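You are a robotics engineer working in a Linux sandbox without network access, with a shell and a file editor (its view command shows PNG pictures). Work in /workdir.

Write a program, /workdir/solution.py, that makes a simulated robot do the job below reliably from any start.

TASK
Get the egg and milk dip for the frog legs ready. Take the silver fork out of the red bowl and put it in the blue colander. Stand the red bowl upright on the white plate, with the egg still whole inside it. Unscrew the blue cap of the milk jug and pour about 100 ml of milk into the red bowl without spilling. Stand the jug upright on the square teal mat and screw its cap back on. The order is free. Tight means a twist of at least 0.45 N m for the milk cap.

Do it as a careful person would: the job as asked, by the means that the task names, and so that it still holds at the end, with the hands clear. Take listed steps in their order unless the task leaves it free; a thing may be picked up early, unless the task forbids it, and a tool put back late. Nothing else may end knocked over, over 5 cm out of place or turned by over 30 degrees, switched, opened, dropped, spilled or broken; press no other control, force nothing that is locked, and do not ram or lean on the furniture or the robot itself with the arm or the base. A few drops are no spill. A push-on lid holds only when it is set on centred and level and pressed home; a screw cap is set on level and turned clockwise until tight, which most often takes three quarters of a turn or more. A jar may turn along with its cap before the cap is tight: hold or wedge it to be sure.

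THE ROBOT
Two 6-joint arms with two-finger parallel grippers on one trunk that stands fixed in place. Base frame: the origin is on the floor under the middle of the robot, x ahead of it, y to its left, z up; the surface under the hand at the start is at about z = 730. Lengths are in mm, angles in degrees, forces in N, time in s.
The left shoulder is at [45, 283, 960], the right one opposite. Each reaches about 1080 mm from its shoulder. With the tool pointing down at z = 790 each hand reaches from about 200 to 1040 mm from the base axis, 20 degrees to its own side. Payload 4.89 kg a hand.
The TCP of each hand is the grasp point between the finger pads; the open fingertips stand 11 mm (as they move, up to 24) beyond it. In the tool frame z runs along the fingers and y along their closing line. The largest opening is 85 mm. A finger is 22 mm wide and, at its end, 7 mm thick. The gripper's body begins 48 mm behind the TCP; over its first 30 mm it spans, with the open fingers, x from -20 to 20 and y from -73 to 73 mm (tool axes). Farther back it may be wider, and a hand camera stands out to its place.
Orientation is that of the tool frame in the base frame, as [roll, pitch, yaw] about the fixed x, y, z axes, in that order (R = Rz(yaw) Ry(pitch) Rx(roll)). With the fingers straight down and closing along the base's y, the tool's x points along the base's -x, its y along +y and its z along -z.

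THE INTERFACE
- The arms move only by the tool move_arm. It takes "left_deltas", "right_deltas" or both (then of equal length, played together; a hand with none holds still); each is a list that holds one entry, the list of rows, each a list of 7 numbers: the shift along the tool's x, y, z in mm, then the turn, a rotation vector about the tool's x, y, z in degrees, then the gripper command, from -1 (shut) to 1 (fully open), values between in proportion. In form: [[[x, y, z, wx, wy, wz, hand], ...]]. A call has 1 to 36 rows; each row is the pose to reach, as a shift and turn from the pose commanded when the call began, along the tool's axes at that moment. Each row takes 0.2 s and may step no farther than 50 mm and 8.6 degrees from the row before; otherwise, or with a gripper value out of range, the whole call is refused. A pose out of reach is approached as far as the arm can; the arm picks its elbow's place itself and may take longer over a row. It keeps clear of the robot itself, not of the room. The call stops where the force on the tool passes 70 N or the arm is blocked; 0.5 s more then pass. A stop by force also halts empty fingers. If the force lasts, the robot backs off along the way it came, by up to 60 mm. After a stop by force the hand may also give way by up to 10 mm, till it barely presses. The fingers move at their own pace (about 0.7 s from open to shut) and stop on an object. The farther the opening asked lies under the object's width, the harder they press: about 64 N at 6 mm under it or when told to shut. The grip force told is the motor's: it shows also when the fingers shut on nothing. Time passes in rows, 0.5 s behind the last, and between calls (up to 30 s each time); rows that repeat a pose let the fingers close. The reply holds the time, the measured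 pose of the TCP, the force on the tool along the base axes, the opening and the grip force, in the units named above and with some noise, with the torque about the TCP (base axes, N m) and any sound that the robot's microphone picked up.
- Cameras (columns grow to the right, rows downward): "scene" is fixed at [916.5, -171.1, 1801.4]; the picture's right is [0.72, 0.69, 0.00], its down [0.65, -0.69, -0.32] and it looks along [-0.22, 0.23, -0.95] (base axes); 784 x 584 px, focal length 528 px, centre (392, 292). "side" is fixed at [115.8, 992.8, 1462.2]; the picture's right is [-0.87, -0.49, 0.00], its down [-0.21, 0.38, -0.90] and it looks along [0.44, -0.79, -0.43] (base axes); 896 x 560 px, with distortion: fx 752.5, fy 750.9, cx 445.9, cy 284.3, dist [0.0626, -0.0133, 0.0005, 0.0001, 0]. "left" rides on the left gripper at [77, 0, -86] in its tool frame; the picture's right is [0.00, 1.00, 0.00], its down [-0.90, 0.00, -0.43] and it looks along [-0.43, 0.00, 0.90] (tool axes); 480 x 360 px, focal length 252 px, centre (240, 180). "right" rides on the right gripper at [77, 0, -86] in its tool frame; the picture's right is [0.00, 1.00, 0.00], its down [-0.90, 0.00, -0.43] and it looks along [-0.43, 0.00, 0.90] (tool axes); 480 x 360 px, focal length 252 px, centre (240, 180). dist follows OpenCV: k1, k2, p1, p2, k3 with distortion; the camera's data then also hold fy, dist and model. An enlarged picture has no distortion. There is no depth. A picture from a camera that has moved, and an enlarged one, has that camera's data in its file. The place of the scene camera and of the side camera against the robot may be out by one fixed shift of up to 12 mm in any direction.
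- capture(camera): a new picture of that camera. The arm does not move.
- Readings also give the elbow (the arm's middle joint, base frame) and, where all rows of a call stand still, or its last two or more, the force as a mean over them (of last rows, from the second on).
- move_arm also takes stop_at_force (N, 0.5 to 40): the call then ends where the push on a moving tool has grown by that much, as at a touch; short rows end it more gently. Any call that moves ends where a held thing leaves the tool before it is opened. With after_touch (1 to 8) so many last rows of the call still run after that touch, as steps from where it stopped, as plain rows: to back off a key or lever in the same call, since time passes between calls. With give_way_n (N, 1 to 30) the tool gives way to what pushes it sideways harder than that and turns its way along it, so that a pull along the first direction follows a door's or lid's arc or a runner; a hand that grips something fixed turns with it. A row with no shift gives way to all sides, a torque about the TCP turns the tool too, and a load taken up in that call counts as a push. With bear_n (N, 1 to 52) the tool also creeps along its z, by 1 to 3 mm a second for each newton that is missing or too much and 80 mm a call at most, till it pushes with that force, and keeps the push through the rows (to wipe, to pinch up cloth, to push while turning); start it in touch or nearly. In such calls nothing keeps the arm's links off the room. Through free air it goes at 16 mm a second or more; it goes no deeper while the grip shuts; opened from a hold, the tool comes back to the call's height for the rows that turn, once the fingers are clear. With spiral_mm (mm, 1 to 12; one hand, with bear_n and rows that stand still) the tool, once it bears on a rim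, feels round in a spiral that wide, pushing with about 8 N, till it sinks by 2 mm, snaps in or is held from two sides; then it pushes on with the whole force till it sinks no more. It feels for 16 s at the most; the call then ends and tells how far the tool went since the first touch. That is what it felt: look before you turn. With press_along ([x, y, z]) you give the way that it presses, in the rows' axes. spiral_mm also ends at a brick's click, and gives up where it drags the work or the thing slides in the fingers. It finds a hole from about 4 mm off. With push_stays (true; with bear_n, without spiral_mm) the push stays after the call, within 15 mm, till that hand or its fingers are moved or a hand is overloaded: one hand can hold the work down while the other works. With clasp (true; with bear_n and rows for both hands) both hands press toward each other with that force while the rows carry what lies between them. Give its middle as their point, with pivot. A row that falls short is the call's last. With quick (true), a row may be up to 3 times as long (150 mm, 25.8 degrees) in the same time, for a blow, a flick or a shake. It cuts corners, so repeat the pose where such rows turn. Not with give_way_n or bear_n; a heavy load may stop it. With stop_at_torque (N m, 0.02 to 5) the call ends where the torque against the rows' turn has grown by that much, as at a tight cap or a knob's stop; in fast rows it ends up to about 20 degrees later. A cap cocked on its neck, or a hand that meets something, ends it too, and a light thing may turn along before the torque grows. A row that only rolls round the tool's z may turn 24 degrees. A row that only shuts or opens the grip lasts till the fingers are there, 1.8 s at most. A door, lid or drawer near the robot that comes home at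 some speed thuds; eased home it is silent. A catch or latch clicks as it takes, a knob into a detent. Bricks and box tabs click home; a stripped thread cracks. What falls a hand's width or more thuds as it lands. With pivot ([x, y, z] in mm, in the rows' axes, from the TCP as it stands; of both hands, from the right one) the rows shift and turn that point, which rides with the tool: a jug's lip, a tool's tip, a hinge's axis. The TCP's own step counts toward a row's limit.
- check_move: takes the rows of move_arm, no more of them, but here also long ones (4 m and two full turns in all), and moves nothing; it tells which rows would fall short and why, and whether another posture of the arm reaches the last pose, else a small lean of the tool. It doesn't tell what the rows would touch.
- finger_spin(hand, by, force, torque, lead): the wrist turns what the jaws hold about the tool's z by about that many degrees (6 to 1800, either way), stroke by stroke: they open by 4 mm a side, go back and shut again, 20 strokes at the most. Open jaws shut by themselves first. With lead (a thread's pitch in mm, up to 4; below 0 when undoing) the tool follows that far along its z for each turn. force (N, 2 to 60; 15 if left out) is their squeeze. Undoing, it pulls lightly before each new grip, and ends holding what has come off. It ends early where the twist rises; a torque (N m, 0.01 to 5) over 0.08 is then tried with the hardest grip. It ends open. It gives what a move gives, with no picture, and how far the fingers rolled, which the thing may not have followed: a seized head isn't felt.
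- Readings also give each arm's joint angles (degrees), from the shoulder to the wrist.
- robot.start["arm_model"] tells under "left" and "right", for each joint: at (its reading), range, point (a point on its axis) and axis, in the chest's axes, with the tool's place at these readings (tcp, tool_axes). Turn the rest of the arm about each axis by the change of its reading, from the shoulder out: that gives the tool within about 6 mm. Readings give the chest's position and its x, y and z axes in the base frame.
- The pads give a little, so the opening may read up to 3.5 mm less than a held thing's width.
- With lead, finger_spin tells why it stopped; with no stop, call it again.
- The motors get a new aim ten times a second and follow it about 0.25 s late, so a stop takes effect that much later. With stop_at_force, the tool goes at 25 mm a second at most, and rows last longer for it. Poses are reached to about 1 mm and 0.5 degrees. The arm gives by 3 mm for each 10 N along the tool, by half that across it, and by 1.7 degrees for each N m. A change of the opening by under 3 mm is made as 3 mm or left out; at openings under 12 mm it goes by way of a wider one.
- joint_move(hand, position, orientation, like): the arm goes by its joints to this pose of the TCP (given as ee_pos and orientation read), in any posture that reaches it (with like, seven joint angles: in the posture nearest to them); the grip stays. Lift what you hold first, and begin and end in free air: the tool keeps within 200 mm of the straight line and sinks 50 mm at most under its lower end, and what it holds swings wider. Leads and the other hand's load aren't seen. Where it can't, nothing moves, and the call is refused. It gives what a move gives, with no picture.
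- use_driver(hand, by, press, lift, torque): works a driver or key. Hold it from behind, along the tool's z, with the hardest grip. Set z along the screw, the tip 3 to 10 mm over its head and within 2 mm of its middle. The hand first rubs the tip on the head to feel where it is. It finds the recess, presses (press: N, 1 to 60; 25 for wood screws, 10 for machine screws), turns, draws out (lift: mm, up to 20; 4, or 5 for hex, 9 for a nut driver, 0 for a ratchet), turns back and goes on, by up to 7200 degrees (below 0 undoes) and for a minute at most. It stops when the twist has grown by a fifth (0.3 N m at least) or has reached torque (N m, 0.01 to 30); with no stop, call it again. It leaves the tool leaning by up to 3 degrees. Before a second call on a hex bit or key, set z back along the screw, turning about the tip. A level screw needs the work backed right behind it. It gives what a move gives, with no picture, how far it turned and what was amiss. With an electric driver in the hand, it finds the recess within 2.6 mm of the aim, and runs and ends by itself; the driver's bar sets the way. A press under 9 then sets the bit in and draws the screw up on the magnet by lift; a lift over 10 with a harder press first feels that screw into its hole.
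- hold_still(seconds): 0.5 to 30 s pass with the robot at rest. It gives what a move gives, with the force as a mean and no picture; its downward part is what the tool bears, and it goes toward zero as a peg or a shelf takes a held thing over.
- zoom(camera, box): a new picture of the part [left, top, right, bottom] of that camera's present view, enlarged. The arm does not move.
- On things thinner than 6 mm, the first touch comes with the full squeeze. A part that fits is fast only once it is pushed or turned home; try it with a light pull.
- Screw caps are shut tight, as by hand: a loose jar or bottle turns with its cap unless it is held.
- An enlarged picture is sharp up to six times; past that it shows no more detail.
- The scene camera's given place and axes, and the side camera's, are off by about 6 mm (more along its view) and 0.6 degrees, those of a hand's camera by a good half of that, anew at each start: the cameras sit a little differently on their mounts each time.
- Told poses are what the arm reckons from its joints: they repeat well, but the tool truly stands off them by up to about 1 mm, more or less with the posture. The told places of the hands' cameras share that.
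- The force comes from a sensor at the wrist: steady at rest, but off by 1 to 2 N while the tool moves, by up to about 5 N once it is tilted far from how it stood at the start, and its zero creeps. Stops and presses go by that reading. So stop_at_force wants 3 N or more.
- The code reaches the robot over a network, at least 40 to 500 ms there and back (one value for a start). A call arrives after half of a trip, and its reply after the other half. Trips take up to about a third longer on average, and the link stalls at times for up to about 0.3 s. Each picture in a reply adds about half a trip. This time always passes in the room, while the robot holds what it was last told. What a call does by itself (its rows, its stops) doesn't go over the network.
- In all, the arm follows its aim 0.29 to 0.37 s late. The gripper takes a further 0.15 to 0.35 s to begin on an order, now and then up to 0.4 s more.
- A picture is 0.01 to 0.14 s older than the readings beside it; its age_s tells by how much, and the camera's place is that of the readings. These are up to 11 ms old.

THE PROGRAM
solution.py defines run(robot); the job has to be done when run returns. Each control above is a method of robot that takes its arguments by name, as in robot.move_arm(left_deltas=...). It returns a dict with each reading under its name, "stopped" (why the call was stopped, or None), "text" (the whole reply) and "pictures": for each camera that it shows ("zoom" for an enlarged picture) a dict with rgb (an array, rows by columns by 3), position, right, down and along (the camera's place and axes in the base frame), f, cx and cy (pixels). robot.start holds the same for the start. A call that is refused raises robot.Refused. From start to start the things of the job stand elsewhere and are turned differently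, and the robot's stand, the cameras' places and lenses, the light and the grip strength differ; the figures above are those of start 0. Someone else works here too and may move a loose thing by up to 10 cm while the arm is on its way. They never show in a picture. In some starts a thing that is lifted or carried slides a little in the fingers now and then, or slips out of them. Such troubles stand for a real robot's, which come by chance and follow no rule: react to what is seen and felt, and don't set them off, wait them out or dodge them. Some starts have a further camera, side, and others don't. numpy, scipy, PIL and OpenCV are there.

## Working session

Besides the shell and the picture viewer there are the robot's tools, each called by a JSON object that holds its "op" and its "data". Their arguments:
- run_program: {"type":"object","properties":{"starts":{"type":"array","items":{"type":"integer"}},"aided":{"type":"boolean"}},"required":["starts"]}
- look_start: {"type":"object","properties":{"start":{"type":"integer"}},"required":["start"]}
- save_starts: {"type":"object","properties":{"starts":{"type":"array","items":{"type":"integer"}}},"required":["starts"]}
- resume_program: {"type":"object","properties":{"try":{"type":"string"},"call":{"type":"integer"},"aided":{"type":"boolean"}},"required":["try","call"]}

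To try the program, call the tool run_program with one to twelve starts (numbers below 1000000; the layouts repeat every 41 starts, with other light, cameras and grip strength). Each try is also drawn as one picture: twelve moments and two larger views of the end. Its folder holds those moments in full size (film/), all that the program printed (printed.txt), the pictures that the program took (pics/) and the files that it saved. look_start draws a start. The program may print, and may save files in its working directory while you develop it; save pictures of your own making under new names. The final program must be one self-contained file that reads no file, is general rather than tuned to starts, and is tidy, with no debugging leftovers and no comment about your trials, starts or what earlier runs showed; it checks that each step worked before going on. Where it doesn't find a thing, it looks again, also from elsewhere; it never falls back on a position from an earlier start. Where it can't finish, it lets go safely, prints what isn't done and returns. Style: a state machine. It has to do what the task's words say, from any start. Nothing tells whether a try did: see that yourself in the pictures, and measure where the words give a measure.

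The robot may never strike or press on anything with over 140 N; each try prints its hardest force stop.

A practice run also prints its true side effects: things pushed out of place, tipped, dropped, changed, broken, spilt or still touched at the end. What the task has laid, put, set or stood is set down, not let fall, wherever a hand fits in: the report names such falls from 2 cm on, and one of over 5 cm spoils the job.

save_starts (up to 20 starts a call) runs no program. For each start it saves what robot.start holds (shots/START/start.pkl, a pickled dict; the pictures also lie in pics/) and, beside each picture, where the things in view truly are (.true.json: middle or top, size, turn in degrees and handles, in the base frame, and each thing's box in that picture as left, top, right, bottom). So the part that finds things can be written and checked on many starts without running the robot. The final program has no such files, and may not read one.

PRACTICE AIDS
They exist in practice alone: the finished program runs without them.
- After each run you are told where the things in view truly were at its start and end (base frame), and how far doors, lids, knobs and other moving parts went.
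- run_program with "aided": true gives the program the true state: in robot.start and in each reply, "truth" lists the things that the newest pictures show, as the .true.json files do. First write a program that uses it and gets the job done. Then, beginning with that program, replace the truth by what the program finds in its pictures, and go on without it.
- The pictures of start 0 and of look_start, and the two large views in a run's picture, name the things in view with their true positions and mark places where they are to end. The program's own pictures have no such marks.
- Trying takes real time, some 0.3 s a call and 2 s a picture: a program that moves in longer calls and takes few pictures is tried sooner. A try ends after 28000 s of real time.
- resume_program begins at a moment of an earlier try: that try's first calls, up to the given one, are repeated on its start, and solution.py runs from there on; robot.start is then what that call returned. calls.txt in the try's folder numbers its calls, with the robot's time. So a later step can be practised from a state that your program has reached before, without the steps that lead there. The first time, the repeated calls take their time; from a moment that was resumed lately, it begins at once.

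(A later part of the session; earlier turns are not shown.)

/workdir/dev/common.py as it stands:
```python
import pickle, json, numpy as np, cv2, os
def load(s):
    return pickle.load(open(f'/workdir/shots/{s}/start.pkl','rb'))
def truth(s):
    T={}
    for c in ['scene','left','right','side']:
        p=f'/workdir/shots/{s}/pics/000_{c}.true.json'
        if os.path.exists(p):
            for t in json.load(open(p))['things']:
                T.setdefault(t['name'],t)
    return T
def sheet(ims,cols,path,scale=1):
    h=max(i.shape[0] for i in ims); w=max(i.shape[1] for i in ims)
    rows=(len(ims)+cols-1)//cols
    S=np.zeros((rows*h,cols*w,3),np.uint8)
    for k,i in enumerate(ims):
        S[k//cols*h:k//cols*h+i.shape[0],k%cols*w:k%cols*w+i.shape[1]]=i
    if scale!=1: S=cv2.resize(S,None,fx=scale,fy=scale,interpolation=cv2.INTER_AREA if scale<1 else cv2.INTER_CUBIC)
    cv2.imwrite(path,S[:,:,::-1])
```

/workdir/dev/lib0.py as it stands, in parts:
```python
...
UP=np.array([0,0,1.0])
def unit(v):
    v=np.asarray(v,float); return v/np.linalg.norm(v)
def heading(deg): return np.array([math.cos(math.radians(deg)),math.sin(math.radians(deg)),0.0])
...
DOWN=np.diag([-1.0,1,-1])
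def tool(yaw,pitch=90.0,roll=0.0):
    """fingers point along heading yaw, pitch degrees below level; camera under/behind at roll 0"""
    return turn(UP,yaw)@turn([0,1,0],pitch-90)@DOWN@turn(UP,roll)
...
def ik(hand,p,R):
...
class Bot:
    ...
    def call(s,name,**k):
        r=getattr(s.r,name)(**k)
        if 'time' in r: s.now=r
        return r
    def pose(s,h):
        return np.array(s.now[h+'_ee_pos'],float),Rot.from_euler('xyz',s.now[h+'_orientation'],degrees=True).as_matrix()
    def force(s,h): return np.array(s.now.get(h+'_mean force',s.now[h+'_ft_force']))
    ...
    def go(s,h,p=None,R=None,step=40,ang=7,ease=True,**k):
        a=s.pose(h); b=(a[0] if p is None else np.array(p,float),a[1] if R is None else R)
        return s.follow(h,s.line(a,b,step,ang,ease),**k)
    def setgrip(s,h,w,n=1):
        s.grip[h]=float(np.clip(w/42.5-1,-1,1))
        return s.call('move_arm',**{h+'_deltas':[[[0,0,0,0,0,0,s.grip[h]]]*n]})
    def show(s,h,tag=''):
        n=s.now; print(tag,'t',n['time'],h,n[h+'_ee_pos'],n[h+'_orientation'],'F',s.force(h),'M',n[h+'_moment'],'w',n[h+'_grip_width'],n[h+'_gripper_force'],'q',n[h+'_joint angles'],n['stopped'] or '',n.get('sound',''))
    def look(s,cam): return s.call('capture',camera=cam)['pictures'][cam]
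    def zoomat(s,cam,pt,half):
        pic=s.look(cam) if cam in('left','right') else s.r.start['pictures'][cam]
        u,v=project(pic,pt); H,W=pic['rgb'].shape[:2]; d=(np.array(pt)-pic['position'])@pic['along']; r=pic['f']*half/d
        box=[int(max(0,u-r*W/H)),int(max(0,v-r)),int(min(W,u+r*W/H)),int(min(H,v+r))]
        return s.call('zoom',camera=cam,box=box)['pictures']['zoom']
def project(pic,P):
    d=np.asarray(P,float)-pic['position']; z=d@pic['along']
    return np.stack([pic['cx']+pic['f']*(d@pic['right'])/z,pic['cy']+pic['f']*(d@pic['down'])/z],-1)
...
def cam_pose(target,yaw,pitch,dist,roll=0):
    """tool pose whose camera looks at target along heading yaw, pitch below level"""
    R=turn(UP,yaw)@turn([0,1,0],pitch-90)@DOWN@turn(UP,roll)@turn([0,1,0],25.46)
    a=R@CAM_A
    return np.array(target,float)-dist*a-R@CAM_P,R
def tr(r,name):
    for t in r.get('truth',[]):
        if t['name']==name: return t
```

View /workdir/v/a.png

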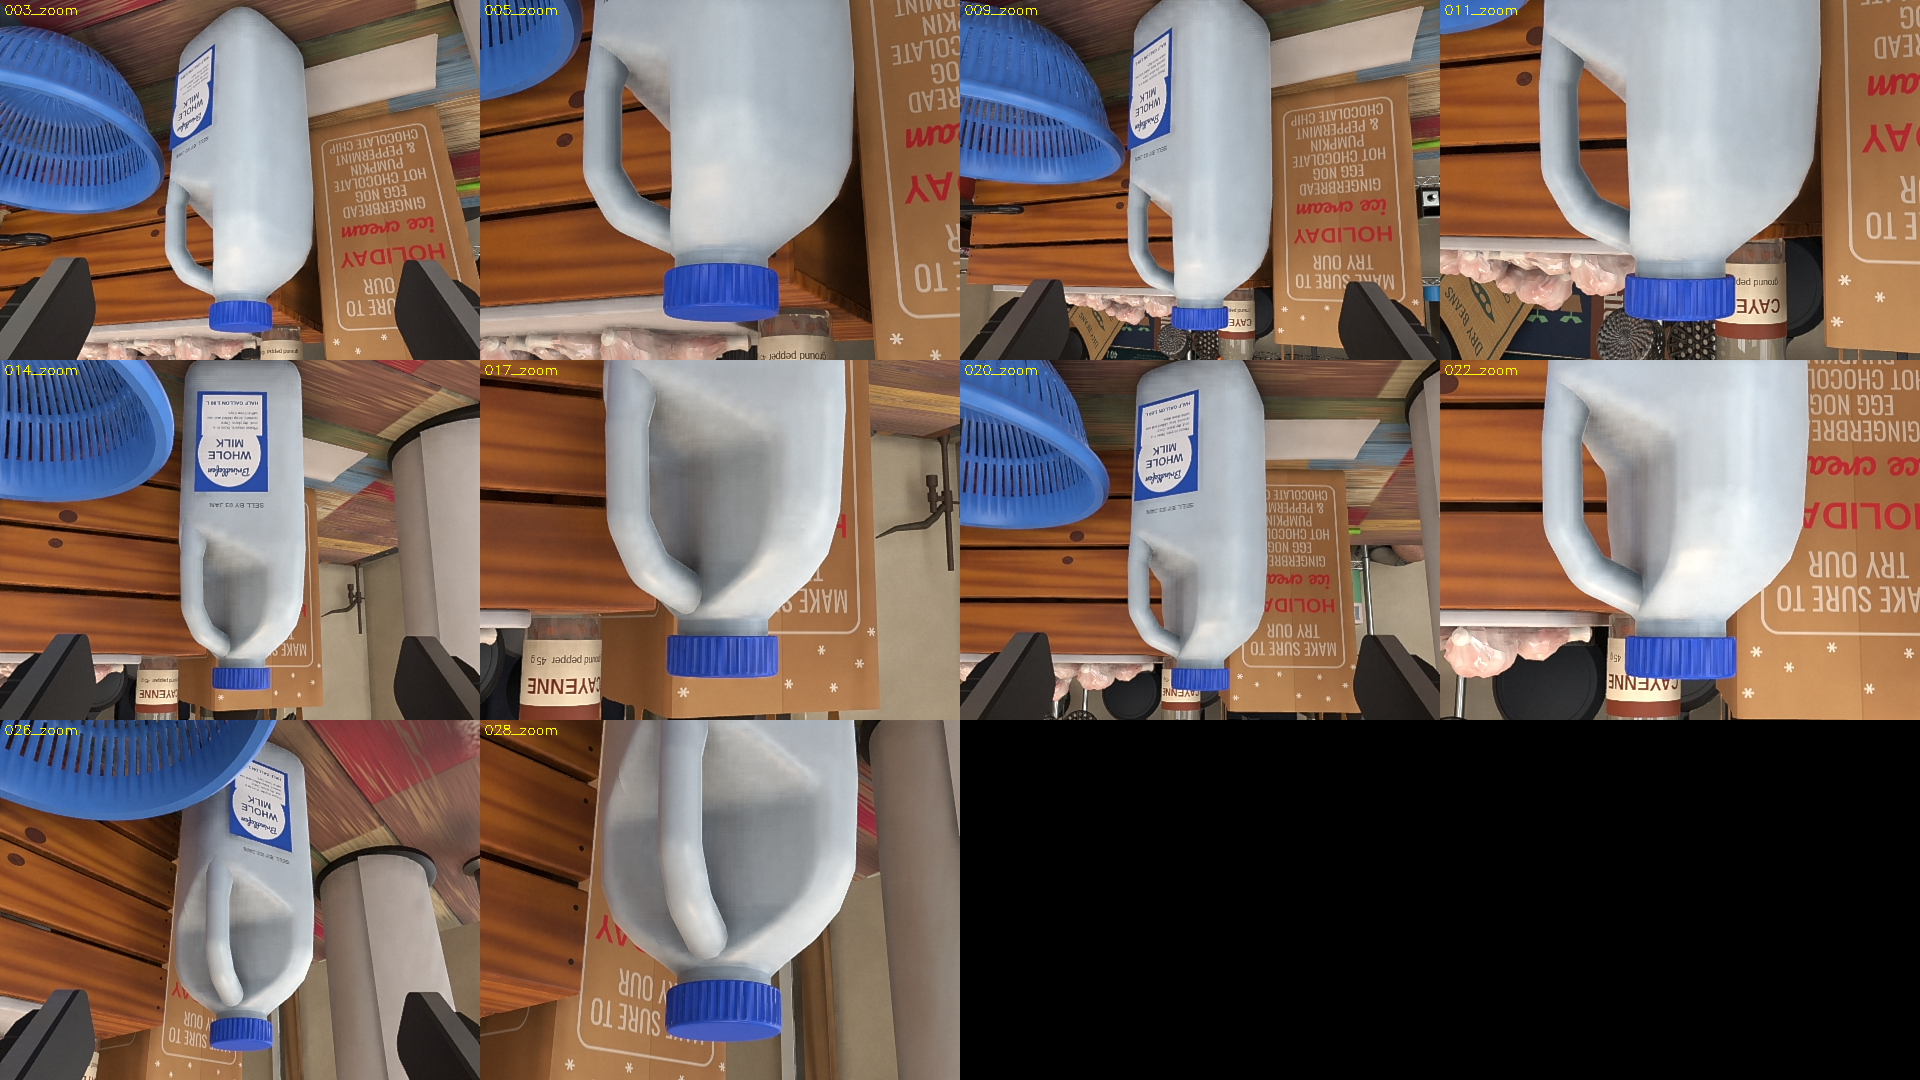

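```bash
cd /workdir/dev; cat > t2.py <<'E'
from lib0 import *
from common import sheet
P=pickle.load(open('../runs/005_start0/jugpics.pkl','rb'))
J=np.array([856,282,730.]); e=heading(-111)
out=[]
for k in (1,3,7):
    r,h=np.meshgrid(np.arange(-70,80,.25),np.arange(260,110,-.25))
    X=J+r[...,None]*e+h[...,None]*UP
    uv=project(P[k],X).astype(np.float32)
    im=cv2.remap(P[k]['rgb'],uv[...,0],uv[...,1],cv2.INTER_CUBIC)
    for rr in range(-70,80,10):
        x=int((rr+70)*4); im[::4,x]=(255,0,0); cv2.putText(im,str(rr),(x,12),0,.35,(255,255,0))
    for hh in range(120,260,10):
        y=int((260-hh)*4); im[y,::4]=(255,0,0); cv2.putText(im,str(hh),(0,y),0,.35,(255,255,0))
    out.append(im)
sheet(out,3,'../v/a.png')
E
python3 t2.py
```

```text
(no output)
```

View /workdir/v/a.png

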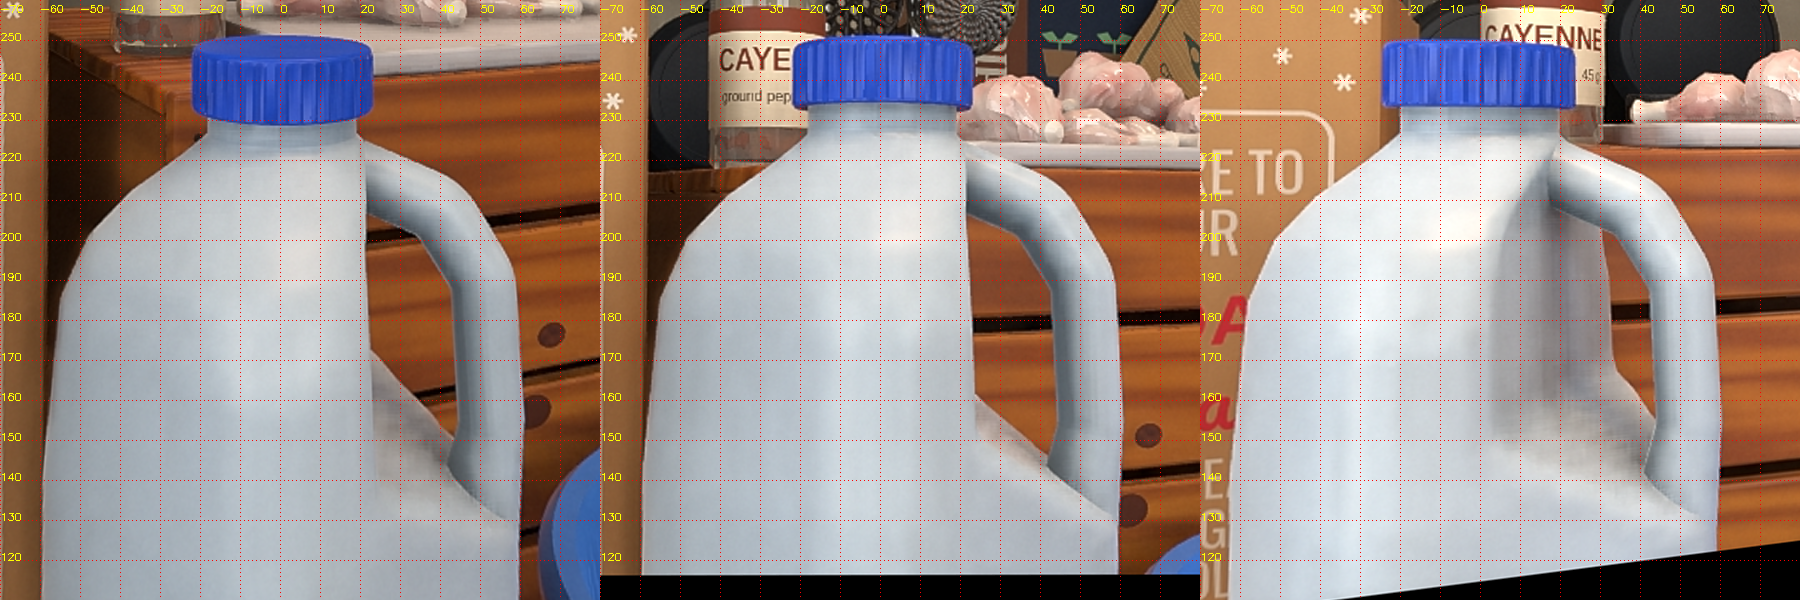

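```bash
cd /workdir/dev; cat >> lib0.py <<'E'
def frame(z,y):
    z=unit(z); y=unit(y-(y@z)*z); return np.column_stack([np.cross(y,z),y,z])
def T(b,name,cam='scene'):
    r=b.call('capture',camera=cam); t=tr(r,name)
    print('   TRUE',name,None if t is None else (t['centre'],'yaw',t['yaw'],'tilt',t['tilt'],t['foot_top_z'])); return t
E
cat > e2.py <<'E'
def run(robot):
    b=Bot(robot); S=robot.start
    B=np.array(tr(S,'red bowl')['centre']); PL=np.array(tr(S,'dinner plate')['centre']); M=np.array(tr(S,'silicone trivet')['centre']); J=np.array(tr(S,'milk cap')['centre'])
    h='right'
    o=heading(200); z=unit(-UP-o*math.tan(math.radians(7)))
    R=frame(z,o)
    if abs(ik(h,B,R)[5])>100: R=frame(z,-o)
    rim=np.array([B[0],B[1],900])+o*65.5
    p=rim+z*4
    b.grip[h]=-0.1
    b.go(h,p-z*80,R); b.show(h); b.look(h)
    b.go(h,p,R,step=20,stop_at_force=10); b.show(h)
    b.setgrip(h,0,3); b.show(h,'grip'); T(b,'red bowl')
    b.go(h,p+UP*70,step=10); b.call('hold_still',seconds=1); b.show(h,'lift'); T(b,'red bowl'); b.look(h)
    q=p+np.array([PL[0]-B[0],PL[1]-B[1],0])
    b.go(h,q+UP*70,step=25); b.go(h,q+UP*(739+15-823),step=25); b.show(h,'over'); T(b,'red bowl')
    b.go(h,q+UP*(730-823),step=2,ease=False,stop_at_force=4); b.show(h,'down'); T(b,'red bowl')
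    b.setgrip(h,38,2); b.go(h,b.pose(h)[0]-z*80); T(b,'red bowl'); T(b,'fork'); b.look(h)
    b.go(h,[400,-400,1100],DOWN)
    h='left'
    R=tool(-21,70); p=np.array([J[0],J[1],965])-R[:,2]*21+UP*2; print(ik(h,p,R))
    b.grip[h]=0.7
    b.go(h,p-R[:,2]*70,R); b.look(h); b.go(h,p,R,step=15,stop_at_force=10); b.show(h); b.look(h)
    b.setgrip(h,0,3); b.show(h,'grip'); T(b,'milk jug')
    b.go(h,p+UP*30,step=6); b.call('hold_still',seconds=1.5); b.show(h,'lift'); T(b,'milk jug'); b.look('side')
    b.go(h,p+UP*30+[-150,0,0],step=20)
    q=p+np.array([M[0]-J[0],M[1]-J[1],0])
    b.go(h,q+UP*30,step=20);  T(b,'milk jug')
    b.go(h,q-UP*5,step=2,ease=False,stop_at_force=8); b.show(h,'down'); T(b,'milk jug')
    b.setgrip(h,80,2); b.go(h,b.pose(h)[0]-R[:,2]*100); t=T(b,'milk jug')
    b.go(h,[450,400,1150],DOWN)
    h='right'
    A=np.array([*t['centre'][:2],734.]); yaw=t['yaw']-45+180
    R=tool(yaw,40); g=A-heading(yaw)*50+UP*182; p=g-R[:,2]*5
    b.grip[h]=0.1
    b.go(h,p-R[:,2]*90,R); b.show(h); b.look(h); b.go(h,p,R,step=15,stop_at_force=10); b.show(h); b.look(h)
    b.setgrip(h,0,3); b.show(h,'grip'); T(b,'milk jug','side')
    b.go(h,p+UP*40,step=6); b.call('hold_still',seconds=1.5); b.show(h,'lift'); T(b,'milk jug','side')
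    for a in (20,40,60,80,40,0):
        b.go(h,p+UP*40,tool(yaw,40+a),ang=3); b.call('hold_still',seconds=2); b.show(h,'tilt %d'%a); T(b,'milk jug','side')
    b.go(h,p-UP*5,step=2,ease=False,stop_at_force=10); b.show(h,'down'); T(b,'milk jug','side')
E
cat lib0.py e2.py > ../solution.py
```

```text
(no output)
```

{"op": "run_program", "data": {"starts": [0], "aided": true}}

```text
start 0: the program ran to its end; ended at 139 s after 68 calls; force stops 0; side effects: milk jug is still touched; picture: runs/006_start0/film.png
truly, at the start (base frame, mm): fork middle [844.0, -195.0, 877.0], turned 85.0 degrees; colander middle [820.0, 91.0, 780.0], turned -90.0 degrees; red bowl middle [857.0, -220.0, 861.0], turned -90.0 degrees; dinner plate middle [461.0, -262.0, 742.0], turned -167.0 degrees; milk jug middle [856.0, 282.0, 854.0], turned -66.0 degrees; silicone trivet middle [578.0, 98.0, 732.0], turned 120.0 degrees; milk cap middle [856.0, 282.0, 973.0], turned -66.0 degrees; heat knob middle [585.0, -390.0, 772.0], turned to 0.0 degrees (shut 0.0, open 240.0); dial middle [510.0, 450.0, 778.0], turned to 0.0 degrees (shut 0.0, open 355.0); cast iron skillet middle [857.0, -179.0, 844.0], turned 73.0 degrees
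truly, at the end (base frame, mm): fork middle [458.0, -242.0, 788.0], turned 74.0 degrees; colander middle [820.0, 91.0, 780.0], turned -90.0 degrees; red bowl middle [459.0, -265.0, 775.0], turned -92.0 degrees; dinner plate middle [461.0, -262.0, 742.0], turned -167.0 degrees; milk jug middle [578.0, 97.0, 858.0], turned -66.0 degrees; silicone trivet middle [578.0, 98.0, 732.0], turned 120.0 degrees; milk cap middle [579.0, 97.0, 978.0], turned -66.0 degrees; egg middle [495.0, -270.0, 761.0], turned 162.0 degrees; dial middle [510.0, 450.0, 778.0], turned to 0.0 degrees (shut 0.0, open 355.0); cast iron skillet middle [857.0, -179.0, 844.0], turned 73.0 degrees; hot plate middle [770.0, -275.0, 774.0], turned -90.0 degrees; kitchen timer middle [510.0, 450.0, 747.0], turned -90.0 degrees; kitchen scale tare button middle [484.0, 565.0, 749.0], slid to -0.0 (shut 0.0, open 2.0); standing whisk middle [715.0, 584.0, 851.0], turned -90.0 degrees
truly, parts that move: heat knob turns from 0 (shut) to 240 (open) degrees: 0 at the start, 0 to 0 on the way, 0 at the end; dial turns from 0 (shut) to 355 (open) degrees: 0 at the start, 0 to 0 on the way, 0 at the end; kitchen scale tare button slides from 0 (shut) to 2 (open) mm: -0 at the start, -0 to -0 on the way, -0 at the end
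25, -0.15, -0.02] w 15.7 64.0 q [19.3, 28.3, 0.0, 116.7, 182.9, 54.2, -37.0]  
   TRUE milk jug ([578.0, 97.0, 858.0], 'yaw', -66.0, 'tilt', 0, [734.0, 982.0])
lift t 91.5 right [559.8, 46.9, 958.8] [-179.6, 50.1, -110.7] F [-0.99 -1.81 -3.92] M [0.14, -0.12, 0.02] w 15.7 63.6 q [19.4, 23.6, 0.0, 115.6, 177.1, 54.4, -37.1]  
   TRUE milk jug ([579.0, 97.0, 897.0], 'yaw', -66.0, 'tilt', 0, [772.0, 1021.0])
tilt 20 t 97.8 right [559.4, 46.8, 960.2] [179.7, 30.4, -111.0] F [-0.77 -1.26 -3.25] M [0.2, -0.15, 0.0] w 15.7 63.9 q [24.2, 20.5, 0.0, 104.9, 147.8, 68.9, -40.7]  
   TRUE milk jug ([569.0, 75.0, 884.0], 'yaw', -64.0, 'tilt', 20, [744.0, 1023.0])
tilt 40 t 104.0 right [559.9, 47.0, 959.1] [180.0, 9.9, -111.1] F [-0.59 -1.44 -3.29] M [0.32, -0.13, 0.01] w 15.7 63.6 q [29.5, 24.6, 0.0, 89.8, 122.1, 83.8, -38.9]  
   TRUE milk jug ([560.0, 48.0, 877.0], 'yaw', -58.0, 'tilt', 40, [739.0, 1015.0])
tilt 60 t 110.0 right [559.5, 46.5, 959.4] [-179.7, -10.1, -111.2] F [-0.3  -0.62 -3.33] M [0.3, -0.11, -0.01] w 15.7 64.0 q [33.9, 33.1, 0.0, 72.4, 97.3, 96.1, -34.4]  
   TRUE milk jug ([550.0, 21.0, 882.0], 'yaw', -48.0, 'tilt', 60, [762.0, 1002.0])
tilt 80 t 116.2 right [560.3, 47.0, 958.6] [179.9, -30.3, -110.9] F [ 0.65 -0.45 -3.25] M [0.27, 0.05, -0.08] w 15.7 63.5 q [37.2, 45.9, 0.0, 50.4, 69.9, 105.4, -28.2]  
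   TRUE milk jug ([541.0, -1.0, 895.0], 'yaw', -30.0, 'tilt', 80, [808.0, 983.0])
tilt 40 t 124.5 right [559.5, 46.6, 959.8] [-180.0, 10.0, -110.7] F [-1.07 -1.08 -3.48] M [0.28, -0.15, -0.01] w 15.7 63.8 q [29.4, 24.5, 0.0, 90.0, 122.1, 83.6, -39.4]  
   TRUE milk jug ([559.0, 48.0, 878.0], 'yaw', -58.0, 'tilt', 40, [739.0, 1016.0])
tilt 0 t 132.7 right [559.7, 46.3, 958.7] [179.7, 50.1, -111.5] F [-0.95 -2.18 -3.51] M [0.16, -0.09, 0.04] w 15.7 64.3 q [19.2, 23.6, 0.0, 115.6, 176.9, 54.2, -36.8]  
   TRUE milk jug ([579.0, 96.0, 897.0], 'yaw', -66.0, 'tilt', 0, [773.0, 1021.0])
STOP right stopped in row 23 (right hand): the force on the tool changed by as much as was asked; the commanded pose now lies on the row's line, as far along as the tool got
down t 138.6 right [559.5, 47.0, 919.7] [179.9, 50.2, -111.4] F [-0.1 -1.9 -2.5] M [0.1, -0.12, 0.08] w 15.7 63.0 q [19.3, 28.3, 0.0, 116.7, 183.0, 54.3, -36.7] stopped in row 23 (right hand): the force on the tool changed by as much as was asked; the commanded pose now lies on the row's line, as far along as the tool got 
   TRUE milk jug ([578.0, 97.0, 858.0], 'yaw', -66.0, 'tilt', 0, [734.0, 982.0])
```

```bash
cd /workdir/runs/006_start0; cut -c1-230 printed.txt | head -42; ls pics | grep png | tr '\n' ' '
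```

```text
 t 4.0 right [786.6, -245.2, 975.4] [173.0, -0.3, 110.2] F [-0.4 -1.2 -0.2] M [0.18, -0.08, 0.03] w 38.1 0.0 q [2.4, 32.9, 0.0, 73.8, 113.2, 87.6, 72.4]  
 t 8.6 right [796.2, -242.7, 896.3] [172.9, 0.1, 109.7] F [-1.2 -1.  -0.3] M [0.15, -0.16, 0.02] w 38.1 0.0 q [2.7, 38.2, 0.0, 77.5, 122.4, 88.1, 73.1]  
grip t 10.9 right [796.3, -242.4, 896.8] [172.2, 0.2, 110.1] F [-0.56  0.34  0.71] M [0.26, -0.57, 0.17] w 6.7 63.3 q [2.7, 37.9, 0.0, 78.2, 123.6, 87.9, 72.7]  
   TRUE red bowl ([856.0, -222.0, 862.0], 'yaw', -91.0, 'tilt', 0, [823.0, 901.0])
lift t 16.1 right [796.1, -242.3, 965.0] [172.9, 0.4, 109.8] F [-0.68 -0.92 -5.49] M [0.07, 0.14, 0.0] w 6.4 63.5 q [2.8, 34.6, 0.0, 72.7, 114.2, 88.3, 73.1]  
   TRUE red bowl ([856.0, -223.0, 928.0], 'yaw', -92.0, 'tilt', 2, [887.0, 969.0])
over t 25.2 right [400.2, -284.1, 826.7] [173.2, 0.4, 109.8] F [-0.8 -0.5 -5.3] M [-0.01, 0.16, 0.02] w 6.4 63.8 q [-1.2, -0.3, 0.0, 147.4, 153.6, 87.9, 69.1]  
   TRUE red bowl ([460.0, -265.0, 790.0], 'yaw', -92.0, 'tilt', 2, [748.0, 832.0])
STOP right stopped in row 10 (right hand): the force on the tool changed by as much as was asked; the commanded pose now lies on the row's line, as far along as the tool got
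down t 28.4 right [399.6, -283.7, 811.9] [172.8, 0.3, 109.8] F [-0.7 -0.7 -4.2] M [0.07, 0.09, 0.02] w 6.4 63.2 q [-1.3, 2.8, 0.0, 148.6, 158.2, 87.7, 69.0] stopped in row 10 (right hand): the force on the tool changed by as much 
   TRUE red bowl ([459.0, -265.0, 776.0], 'yaw', -92.0, 'tilt', 1, [735.0, 816.0])
   TRUE red bowl ([459.0, -265.0, 775.0], 'yaw', -92.0, 'tilt', 0, [736.0, 813.0])
   TRUE fork ([458.0, -242.0, 788.0], 'yaw', 74.0, 'tilt', 32, [742.0, 833.0])
[ -2.27943026  34.64779569  74.28701745 127.42159485  82.23144875
 -22.01327234]
 t 45.3 left [849.3, 284.7, 986.9] [-179.7, 20.0, 159.1] F [0.3 0.3 0.4] M [-0.08, 0.06, -0.01] w 72.5 0.0 q [-2.4, 34.6, 0.0, 74.3, 127.3, 82.0, -22.0]  
grip t 48.4 left [849.2, 284.6, 987.0] [-179.8, 20.0, 159.1] F [ 0.32 -0.11  0.34] M [-0.06, 0.08, -0.01] w 42.8 63.6 q [-2.4, 34.6, 0.0, 74.3, 127.3, 82.0, -22.0]  
   TRUE milk jug ([857.0, 282.0, 854.0], 'yaw', -66.0, 'tilt', 0, [730.0, 978.0])
lift t 53.6 left [849.3, 284.1, 1017.0] [-179.7, 20.0, 159.1] F [ 0.24  0.26 -3.2 ] M [-0.08, 0.04, -0.03] w 42.8 63.0 q [-2.3, 33.4, 0.0, 71.6, 123.4, 82.0, -22.0]  
   TRUE milk jug ([856.0, 281.0, 884.0], 'yaw', -66.0, 'tilt', 0, [760.0, 1008.0])
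   TRUE milk jug ([579.0, 98.0, 883.0], 'yaw', -66.0, 'tilt', 0, [759.0, 1007.0])
STOP left stopped in row 17 (left hand): the force on the tool changed by as much as was asked; the commanded pose now lies on the row's line, as far along as the tool got
down t 66.4 left [571.7, 99.9, 991.1] [-179.8, 20.0, 159.1] F [ 0.   0.1 -1.3] M [-0.05, 0.07, 0.01] w 42.8 63.1 q [18.8, 9.5, 0.0, 110.2, 139.7, 89.0, -2.0] stopped in row 17 (left hand): the force on the tool changed by as much 
   TRUE milk jug ([579.0, 97.0, 858.0], 'yaw', -66.0, 'tilt', 0, [734.0, 982.0])
   TRUE milk jug ([579.0, 97.0, 858.0], 'yaw', -66.0, 'tilt', 0, [734.0, 982.0])
 t 78.6 right [535.2, -17.9, 977.2] [179.8, 49.8, -111.2] F [-1.  -1.8  0.3] M [0.17, -0.14, 0.01] w 46.8 0.0 q [12.7, 14.3, 0.0, 124.0, 171.5, 50.5, -44.0]  
 t 83.6 right [559.6, 47.0, 919.6] [-179.9, 50.2, -111.0] F [-1.3 -2.3 -0.5] M [0.29, -0.18, 0.0] w 46.8 0.0 q [19.3, 28.3, 0.0, 116.7, 182.9, 54.2, -37.0]  
grip t 86.0 right [559.6, 47.0, 919.6] [-179.9, 50.2, -111.0] F [-1.03 -2.49 -0.35] M [0.25, -0.15, -0.02] w 15.7 64.0 q [19.3, 28.3, 0.0, 116.7, 182.9, 54.2, -37.0]  
   TRUE milk jug ([578.0, 97.0, 858.0], 'yaw', -66.0, 'tilt', 0, [734.0, 982.0])
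lift t 91.5 right [559.8, 46.9, 958.8] [-179.6, 50.1, -110.7] F [-0.99 -1.81 -3.92] M [0.14, -0.12, 0.02] w 15.7 63.6 q [19.4, 23.6, 0.0, 115.6, 177.1, 54.4, -37.1]  
   TRUE milk jug ([579.0, 97.0, 897.0], 'yaw', -66.0, 'tilt', 0, [772.0, 1021.0])
tilt 20 t 97.8 right [559.4, 46.8, 960.2] [179.7, 30.4, -111.0] F [-0.77 -1.26 -3.25] M [0.2, -0.15, 0.0] w 15.7 63.9 q [24.2, 20.5, 0.0, 104.9, 147.8, 68.9, -40.7]  
   TRUE milk jug ([569.0, 75.0, 884.0], 'yaw', -64.0, 'tilt', 20, [744.0, 1023.0])
tilt 40 t 104.0 right [559.9, 47.0, 959.1] [180.0, 9.9, -111.1] F [-0.59 -1.44 -3.29] M [0.32, -0.13, 0.01] w 15.7 63.6 q [29.5, 24.6, 0.0, 89.8, 122.1, 83.8, -38.9]  
   TRUE milk jug ([560.0, 48.0, 877.0], 'yaw', -58.0, 'tilt', 40, [739.0, 1015.0])
tilt 60 t 110.0 right [559.5, 46.5, 959.4] [-179.7, -10.1, -111.2] F [-0.3  -0.62 -3.33] M [0.3, -0.11, -0.01] w 15.7 64.0 q [33.9, 33.1, 0.0, 72.4, 97.3, 96.1, -34.4]  
   TRUE milk jug ([550.0, 21.0, 882.0], 'yaw', -48.0, 'tilt', 60, [762.0, 1002.0])
tilt 80 t 116.2 right [560.3, 47.0, 958.6] [179.9, -30.3, -110.9] F [ 0.65 -0.45 -3.25] M [0.27, 0.05, -0.08] w 15.7 63.5 q [37.2, 45.9, 0.0, 50.4, 69.9, 105.4, -28.2]  
   TRUE milk jug ([541.0, -1.0, 895.0], 'yaw', -30.0, 'tilt', 80, [808.0, 983.0])
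tilt 40 t 124.5 right [559.5, 46.6, 959.8] [-180.0, 10.0, -110.7] F [-1.07 -1.08 -3.48] M [0.28, -0.15, -0.01] w 15.7 63.8 q [29.4, 24.5, 0.0, 90.0, 122.1, 83.6, -39.4]  
   TRUE milk jug ([559.0, 48.0, 878.0], 'yaw', -58.0, 'tilt', 40, [739.0, 1016.0])
tilt 0 t 132.7 right [559.7, 46.3, 958.7] [179.7, 50.1, -111.5] F [-0.95 -2.18 -3.51] M [0.16, -0.09, 0.04] w 15.7 64.3 q [19.2, 23.6, 0.0, 115.6, 176.9, 54.2, -36.8]  
000_left.png 000_right.png 000_scene.png 000_side.png 002_right.png 006_scene.png 009_scene.png 010_right.png 014_scene.png 016_scene.png 019_scene.png 020_scene.png 021_right.png 025_left.png 027_left.png 030_scene.png 033_scene.png 034_side.png 038_scene.png 040_scene.png 043_scene.png 047_right.png 050_right.png 052_side.png 056_side.png 060_side.png 064_side.png 068_side.png 072_side.png 076_side.png 080_side.png 083_side.png 
```

View /workdir/runs/006_start0/film.png

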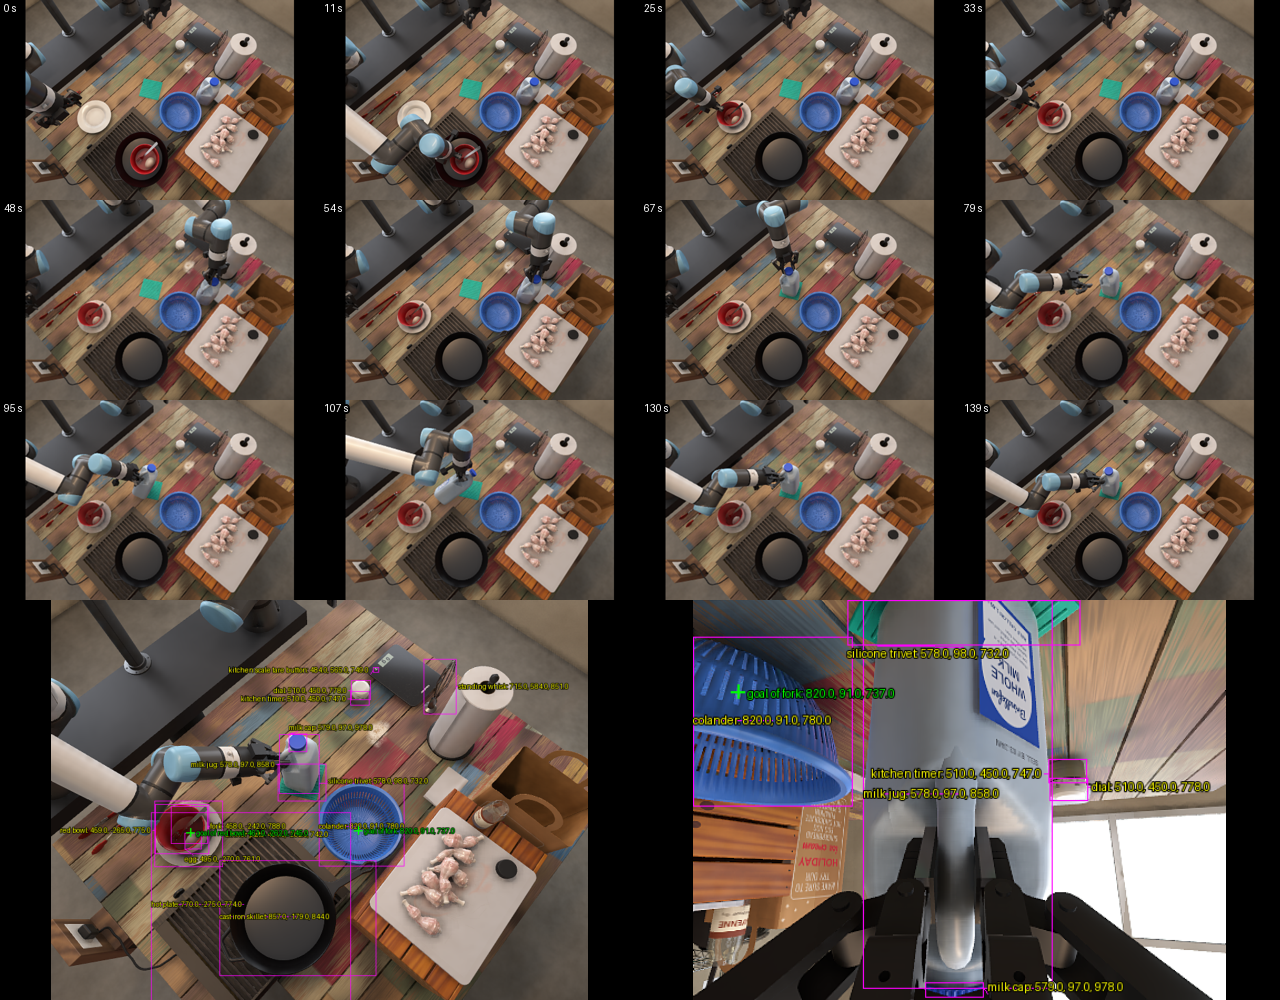

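```bash
cd /workdir/dev; cat > e3.py <<'E'
def run(robot):
    b=Bot(robot); b.grip['right']=-1
    h='left'; C=np.array([579,97,984.])
    R=tool(-20,90); p=C+UP*(970-984+21)
    b.grip[h]=0.6
    b.go(h,p+UP*70,R); b.look(h); b.go(h,p,R,step=15,stop_at_force=10); b.show(h); b.look(h); b.look('side')
    b.setgrip(h,0,3); b.show(h,'grip'); b.show('right'); T(b,'milk cap','side')
    for i in range(5):
        r=b.call('finger_spin',hand=h,by=-120,force=50,lead=-3)
        print([l for l in r['text'].split('\n') if not l.startswith(('left_','right_','chest'))], [k for k in r if not k.startswith(('left_','right_','chest'))])
        b.show(h,'spin'); b.show('right'); T(b,'milk cap','side'); print(tr(b.now,'milk jug'))
        if r[h+'_grip_width']<45: break
E
cat lib0.py e3.py > ../solution.py
```

```text
(no output)
```

{"op": "resume_program", "data": {"try": "006_start0", "call": 68, "aided": true}}

```text
start 0: the program ran to its end; ended at 211 s after 13 calls; force stops 0; side effects: milk jug/cap is still touched; milk jug is still touched; picture: runs/007_start0/film.png
truly, at the start (base frame, mm): fork middle [844.0, -195.0, 877.0], turned 85.0 degrees; colander middle [820.0, 91.0, 780.0], turned -90.0 degrees; red bowl middle [857.0, -220.0, 861.0], turned -90.0 degrees; dinner plate middle [461.0, -262.0, 742.0], turned -167.0 degrees; milk jug middle [856.0, 282.0, 854.0], turned -66.0 degrees; silicone trivet middle [578.0, 98.0, 732.0], turned 120.0 degrees; milk cap middle [856.0, 282.0, 973.0], turned -66.0 degrees; heat knob middle [585.0, -390.0, 772.0], turned to 0.0 degrees (shut 0.0, open 240.0); dial middle [510.0, 450.0, 778.0], turned to 0.0 degrees (shut 0.0, open 355.0); cast iron skillet middle [857.0, -179.0, 844.0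], turned 73.0 degrees
truly, at the end (base frame, mm): fork middle [458.0, -242.0, 788.0], turned 74.0 degrees; colander middle [820.0, 91.0, 780.0], turned -90.0 degrees; red bowl middle [459.0, -265.0, 775.0], turned -92.0 degrees; dinner plate middle [461.0, -262.0, 742.0], turned -167.0 degrees; milk jug middle [576.0, 97.0, 859.0], turned -64.0 degrees; silicone trivet middle [578.0, 98.0, 732.0], turned 120.0 degrees; milk cap middle [577.0, 98.0, 987.0], turned -61.0 degrees; egg middle [495.0, -270.0, 761.0], turned 162.0 degrees; cast iron skillet middle [857.0, -179.0, 844.0], turned 73.0 degrees; hot plate middle [770.0, -275.0, 774.0], turned -90.0 degrees; dial middle [510.0, 450.0, 778.0], turned to 0.0 degrees (shut 0.0, open 355.0); kitchen timer middle [510.0, 450.0, 747.0], turned -90.0 degrees
truly, parts that move: heat knob turns from 0 (shut) to 240 (open) degrees: 0 at the start, 0 to 0 on the way, 0 at the end; dial turns from 0 (shut) to 355 (open) degrees: 0 at the start, 0 to 0 on the way, 0 at the end; kitchen scale tare button slides from 0 (shut) to 2 (open) mm: -0 at the start, -0 to -0 on the way, -0 at the end
04] M [0.01, -0.05, 0.01] w 42.3 62.4 q [19.2, 17.4, 0.0, 92.3, 109.7, 89.8, -1.0]  
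 t 149.7 right [559.5, 47.0, 919.6] [179.8, 50.2, -111.4] F [-0.78 -2.17 -0.62] M [0.1, -0.13, 0.06] w 15.7 63.3 q [19.3, 28.3, 0.0, 116.7, 183.0, 54.3, -36.7]  
   TRUE milk cap ([578.0, 97.0, 978.0], 'yaw', -66.0, 'tilt', 0, [970.0, 985.0])
['time: 170.8', 'fingers rolled: -120.0', 'strokes: 3'] ['stopped', 'text', 'time', 'fingers rolled', 'strokes', 'truth', 'pictures']
spin t 170.8 left [575.9, 98.6, 993.5] [-179.8, 0.0, -76.4] F [-0.18 -0.15 -0.22] M [0.04, 0.01, 0.0] w 62.4 0.0 q [19.2, 16.8, 0.0, 92.8, 109.8, 90.1, 122.9]  
 t 170.8 right [559.5, 46.9, 920.0] [-179.7, 50.4, -111.0] F [-0.58 -2.28 -3.21] M [0.13, -0.06, 0.07] w 15.7 64.1 q [19.3, 28.3, 0.0, 116.8, 183.4, 54.2, -36.8]  
   TRUE milk cap ([576.0, 97.0, 979.0], 'yaw', 59.0, 'tilt', 0, [972.0, 987.0])
{'name': 'milk jug', 'centre': [576.0, 97.0, 858.0], 'size': [96.0, 96.0, 248.0], 'yaw': -64.0, 'tilt': 0, 'foot_top_z': [734.0, 982.0]}
['time: 192.1', 'fingers rolled: -120.0', 'strokes: 2'] ['stopped', 'text', 'time', 'fingers rolled', 'strokes', 'truth', 'pictures']
spin t 192.1 left [576.1, 97.9, 995.3] [179.9, 0.1, -76.6] F [-0.07 -0.01  0.27] M [0.01, -0.01, 0.0] w 63.3 0.1 q [19.3, 16.9, 0.0, 92.3, 109.1, 90.0, 122.7]  
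 t 192.1 right [559.5, 47.4, 921.2] [-179.7, 50.4, -111.0] F [-1.12 -2.42 -4.18] M [0.11, -0.12, 0.0] w 15.7 63.3 q [19.4, 28.2, 0.0, 116.8, 183.3, 54.3, -36.7]  
   TRUE milk cap ([576.0, 98.0, 982.0], 'yaw', 179.0, 'tilt', 0, [974.0, 989.0])
{'name': 'milk jug', 'centre': [576.0, 97.0, 859.0], 'size': [96.0, 96.0, 248.0], 'yaw': -64.0, 'tilt': 0, 'foot_top_z': [735.0, 983.0]}
['time: 210.0', 'fingers rolled: -120.0', 'strokes: 2', 'stopped: it has come off its thread and is still held'] ['stopped', 'text', 'time', 'fingers rolled', 'strokes', 'truth', 'pictures']
spin t 210.0 left [576.9, 98.2, 1001.1] [-179.8, 0.2, -76.6] F [ 0.  -0.3 -0.7] M [0.05, 0.02, -0.01] w 42.8 62.8 q [19.3, 16.7, 0.0, 91.8, 108.6, 90.3, 122.8] it has come off its thread and is still held 
 t 210.0 right [559.5, 47.4, 921.3] [-179.7, 50.4, -111.0] F [-1.1 -2.1 -3.4] M [0.12, -0.11, 0.01] w 15.7 63.8 q [19.3, 28.2, 0.0, 116.8, 183.3, 54.3, -36.7] it has come off its thread and is still held 
   TRUE milk cap ([577.0, 98.0, 987.0], 'yaw', -61.0, 'tilt', 0, [979.0, 995.0])
{'name': 'milk jug', 'centre': [576.0, 97.0, 859.0], 'size': [96.0, 96.0, 248.0], 'yaw': -64.0, 'tilt': 0, 'foot_top_z': [735.0, 984.0]}
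```

```bash
cd /workdir/dev; cat >> lib0.py <<'E'
def extra(r):
    e=[l for l in r['text'].split('\n') if not l.startswith(('left_','right_','chest','time','left j','right j'))]
    if e: print('   >>',e)
E
cat > e4.py <<'E'
def run(robot):
    b=Bot(robot); b.grip={'left':-1,'right':-1}
    b.go('left',b.pose('left')[0]+UP*60,step=15); b.look('left'); b.zoomat('left',[577,98,982],50)
    B=np.array([459,-265,813.]); A=np.array([576,97,734.]); 
    p0,R0=b.pose('right'); yaw0=69
    lip=A+heading(yaw0)*18+UP*248; lipT=R0.T@(lip-p0); 
    def at(L,yaw,t):
        R=tool(yaw,40+t); return L-R@lipT,R
    b.go('left',[500,350,1150],DOWN)
    h='right'
    b.go(h,*at(lip+UP*100,69,0),step=15); b.call('hold_still',seconds=2); b.show(h,'up')
    L=B-heading(90)*20+UP*50
    b.go(h,*at(L+UP*180,90,30),step=20,ang=3)
    b.go(h,*at(L+UP*70,90,60),step=10,ang=3)
    p,R=cam_pose(B+[0,0,0],-130,35,300); print(ik('left',p,R)); b.go('left',p,R); b.show('left'); b.look('left'); b.look('side')
    for t in list(range(66,80,4))+list(range(80,100,1)):
        dz=max(0,(85-t)*1.6)
        b.go(h,*at(L+UP*dz,90,t),ang=1,step=5)
        F=[]
        for k in range(2):
            r=b.call('hold_still',seconds=1.0); F.append(b.force(h)[2]); extra(r)
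        print(t,b.now['time'],F,b.force(h),b.now['right_moment'],b.now['right_orientation'])
        if t>=80: b.zoomat('left',B+UP*0,100)
        if F[-1]>-2.2: break
    b.go(h,*at(L+UP*40,90,70),ang=4,step=10); b.call('hold_still',seconds=2); b.show(h,'back'); b.zoomat('left',B+UP*0,100); print(b.now['truth'])
E
cat lib0.py e4.py > ../solution.py
```

```text
(no output)
```

{"op": "resume_program", "data": {"try": "007_start0", "call": 81, "aided": true}}

```text
start 0: the program ran to its end; ended at 385 s after 128 calls; force stops 0; side effects: milk jug tipped; milk jug/cap is still touched; milk jug is still touched; picture: runs/008_start0/film.png
truly, at the start (base frame, mm): fork middle [844.0, -195.0, 877.0], turned 85.0 degrees; colander middle [820.0, 91.0, 780.0], turned -90.0 degrees; red bowl middle [857.0, -220.0, 861.0], turned -90.0 degrees; dinner plate middle [461.0, -262.0, 742.0], turned -167.0 degrees; milk jug middle [856.0, 282.0, 854.0], turned -66.0 degrees; silicone trivet middle [578.0, 98.0, 732.0], turned 120.0 degrees; milk cap middle [856.0, 282.0, 973.0], turned -66.0 degrees; heat knob middle [585.0, -390.0, 772.0], turned to 0.0 degrees (shut 0.0, open 240.0); dial middle [510.0, 450.0, 778.0], turned to 0.0 degrees (shut 0.0, open 355.0); cast iron skillet middle [857.0, -179.0, 844.0], turned 73.0 degrees
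truly, at the end (base frame, mm): fork middle [458.0, -246.0, 787.0], turned 75.0 degrees; colander middle [820.0, 91.0, 780.0], turned -90.0 degrees; red bowl middle [459.0, -267.0, 775.0], turned -91.0 degrees; dinner plate middle [461.0, -262.0, 742.0], turned -167.0 degrees; milk jug middle [461.0, -394.0, 872.0], turned -25.0 degrees; silicone trivet middle [578.0, 98.0, 732.0], turned 120.0 degrees; milk cap middle [542.0, -166.0, 934.0], turned 68.0 degrees; egg middle [496.0, -274.0, 761.0], turned 163.0 degrees; heat knob middle [585.0, -390.0, 772.0], turned to 0.0 degrees (shut 0.0, open 240.0); tongs middle [285.0, -365.0, 745.0], turned -90.0 degrees; hot plate plug middle [500.0, -612.0, 812.0], turned 180.0 degrees; hot plate middle [770.0, -275.0, 774.0], turned -90.0 degrees; cast iron skillet middle [857.0, -179.0, 844.0], turned 73.0 degrees; hot plate cord middle [618.0, -562.0, 740.0]
truly, parts that move: heat knob turns from 0 (shut) to 240 (open) degrees: 0 at the start, 0 to 0 on the way, 0 at the end; dial turns from 0 (shut) to 355 (open) degrees: 0 at the start, 0 to 0 on the way, 0 at the end; kitchen scale tare button slides from 0 (shut) to 2 (open) mm: -0 at the start, -0 to -0 on the way, -0 at the end
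-4.97), np.float64(-4.95)] [ 0.   -0.37 -4.95] [0.09, 0.02, -0.03] [179.9, -48.3, -89.7]
99 377.7 [np.float64(-4.91), np.float64(-4.89)] [-0.22 -0.54 -4.89] [0.18, 0.02, -0.02] [179.8, -48.7, -90.1]
back t 384.2 right [461.9, -365.2, 948.2] [-179.9, -20.3, -89.8] F [-1.   -0.97 -5.2 ] M [0.21, -0.11, 0.05] w 15.7 63.5 q [0.7, -4.0, 0.0, 126.1, 122.1, 110.3, -89.5]  
[{'name': 'fork', 'centre': [458.0, -246.0, 787.0], 'size': [167.0, 22.0, 2.0], 'yaw': 75.0, 'tilt': 32, 'foot_top_z': [742.0, 833.0]}, {'name': 'colander', 'centre': [820.0, 91.0, 780.0], 'size': [234.0, 228.0, 100.0], 'yaw': -90.0, 'tilt': 0, 'foot_top_z': [730.0, 830.0]}, {'name': 'red bowl', 'centre': [459.0, -267.0, 775.0], 'size': [138.0, 135.0, 77.0], 'yaw': -91.0, 'tilt': 0, 'foot_top_z': [736.0, 813.0]}, {'name': 'dinner plate', 'centre': [461.0, -262.0, 742.0], 'size': [200.0, 197.0, 25.0], 'yaw': -167.0, 'tilt': 0, 'foot_top_z': [730.0, 755.0]}, {'name': 'milk jug', 'centre': [461.0, -394.0, 872.0], 'size': [96.0, 96.0, 248.0], 'yaw': -25.0, 'tilt': 61, 'foot_top_z': [753.0, 991.0]}, {'name': 'silicone trivet', 'centre': [578.0, 98.0, 732.0], 'size': [125.0, 125.0, 4.0], 'yaw': 120.0, 'tilt': 0, 'foot_top_z': [730.0, 734.0]}, {'name': 'milk cap', 'centre': [542.0, -166.0, 934.0], 'size': [43.0, 43.0, 15.0], 'yaw': 68.0, 'tilt': 29, 'foot_top_z': [914.0, 953.0]}, {'name': 'egg', 'centre': [496.0, -274.0, 761.0], 'size': [43.0, 43.0, 57.0], 'yaw': 163.0, 'tilt': 109, 'foot_top_z': [724.0, 799.0]}, {'name': 'heat knob', 'centre': [585.0, -390.0, 772.0], 'handles': [[581.0, -390.0, 772.0]], 'moves': 'turns', 'axis': [1.0, 0.0, 0.0], 'pivot': [600.0, -390.0, 772.0], 'now': 0.0, 'shut_open': [0.0, 240.0]}, {'name': 'tongs', 'centre': [285.0, -365.0, 745.0], 'size': [269.0, 45.0, 30.0], 'yaw': -90.0, 'tilt':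 0, 'foot_top_z': [730.0, 760.0], 'handles': [[270.0, -333.0, 745.0]]}, {'name': 'hot plate plug', 'centre': [500.0, -612.0, 812.0], 'size': [36.0, 40.0, 43.0], 'yaw': 180.0, 'tilt': 90, 'foot_top_z': [792.0, 832.0]}, {'name': 'hot plate', 'centre': [770.0, -275.0, 774.0], 'size': [420.0, 339.0, 88.0], 'yaw': -90.0, 'tilt': 0, 'foot_top_z': [730.0, 818.0]}, {'name': 'cast iron skillet', 'centre': [857.0, -179.0, 844.0], 'size': [440.0, 262.0, 52.0], 'yaw': 73.0, 'tilt': 0, 'foot_top_z': [818.0, 870.0]}, {'name': 'hot plate cord', 'centre': [618.0, -562.0, 740.0], 'corners': [[741.0, -485.0, 770.0], [731.0, -481.0, 761.0], [497.0, -595.0, 743.0], [503.0, -605.0, 769.0]], 'top_z': 782.0}]
```

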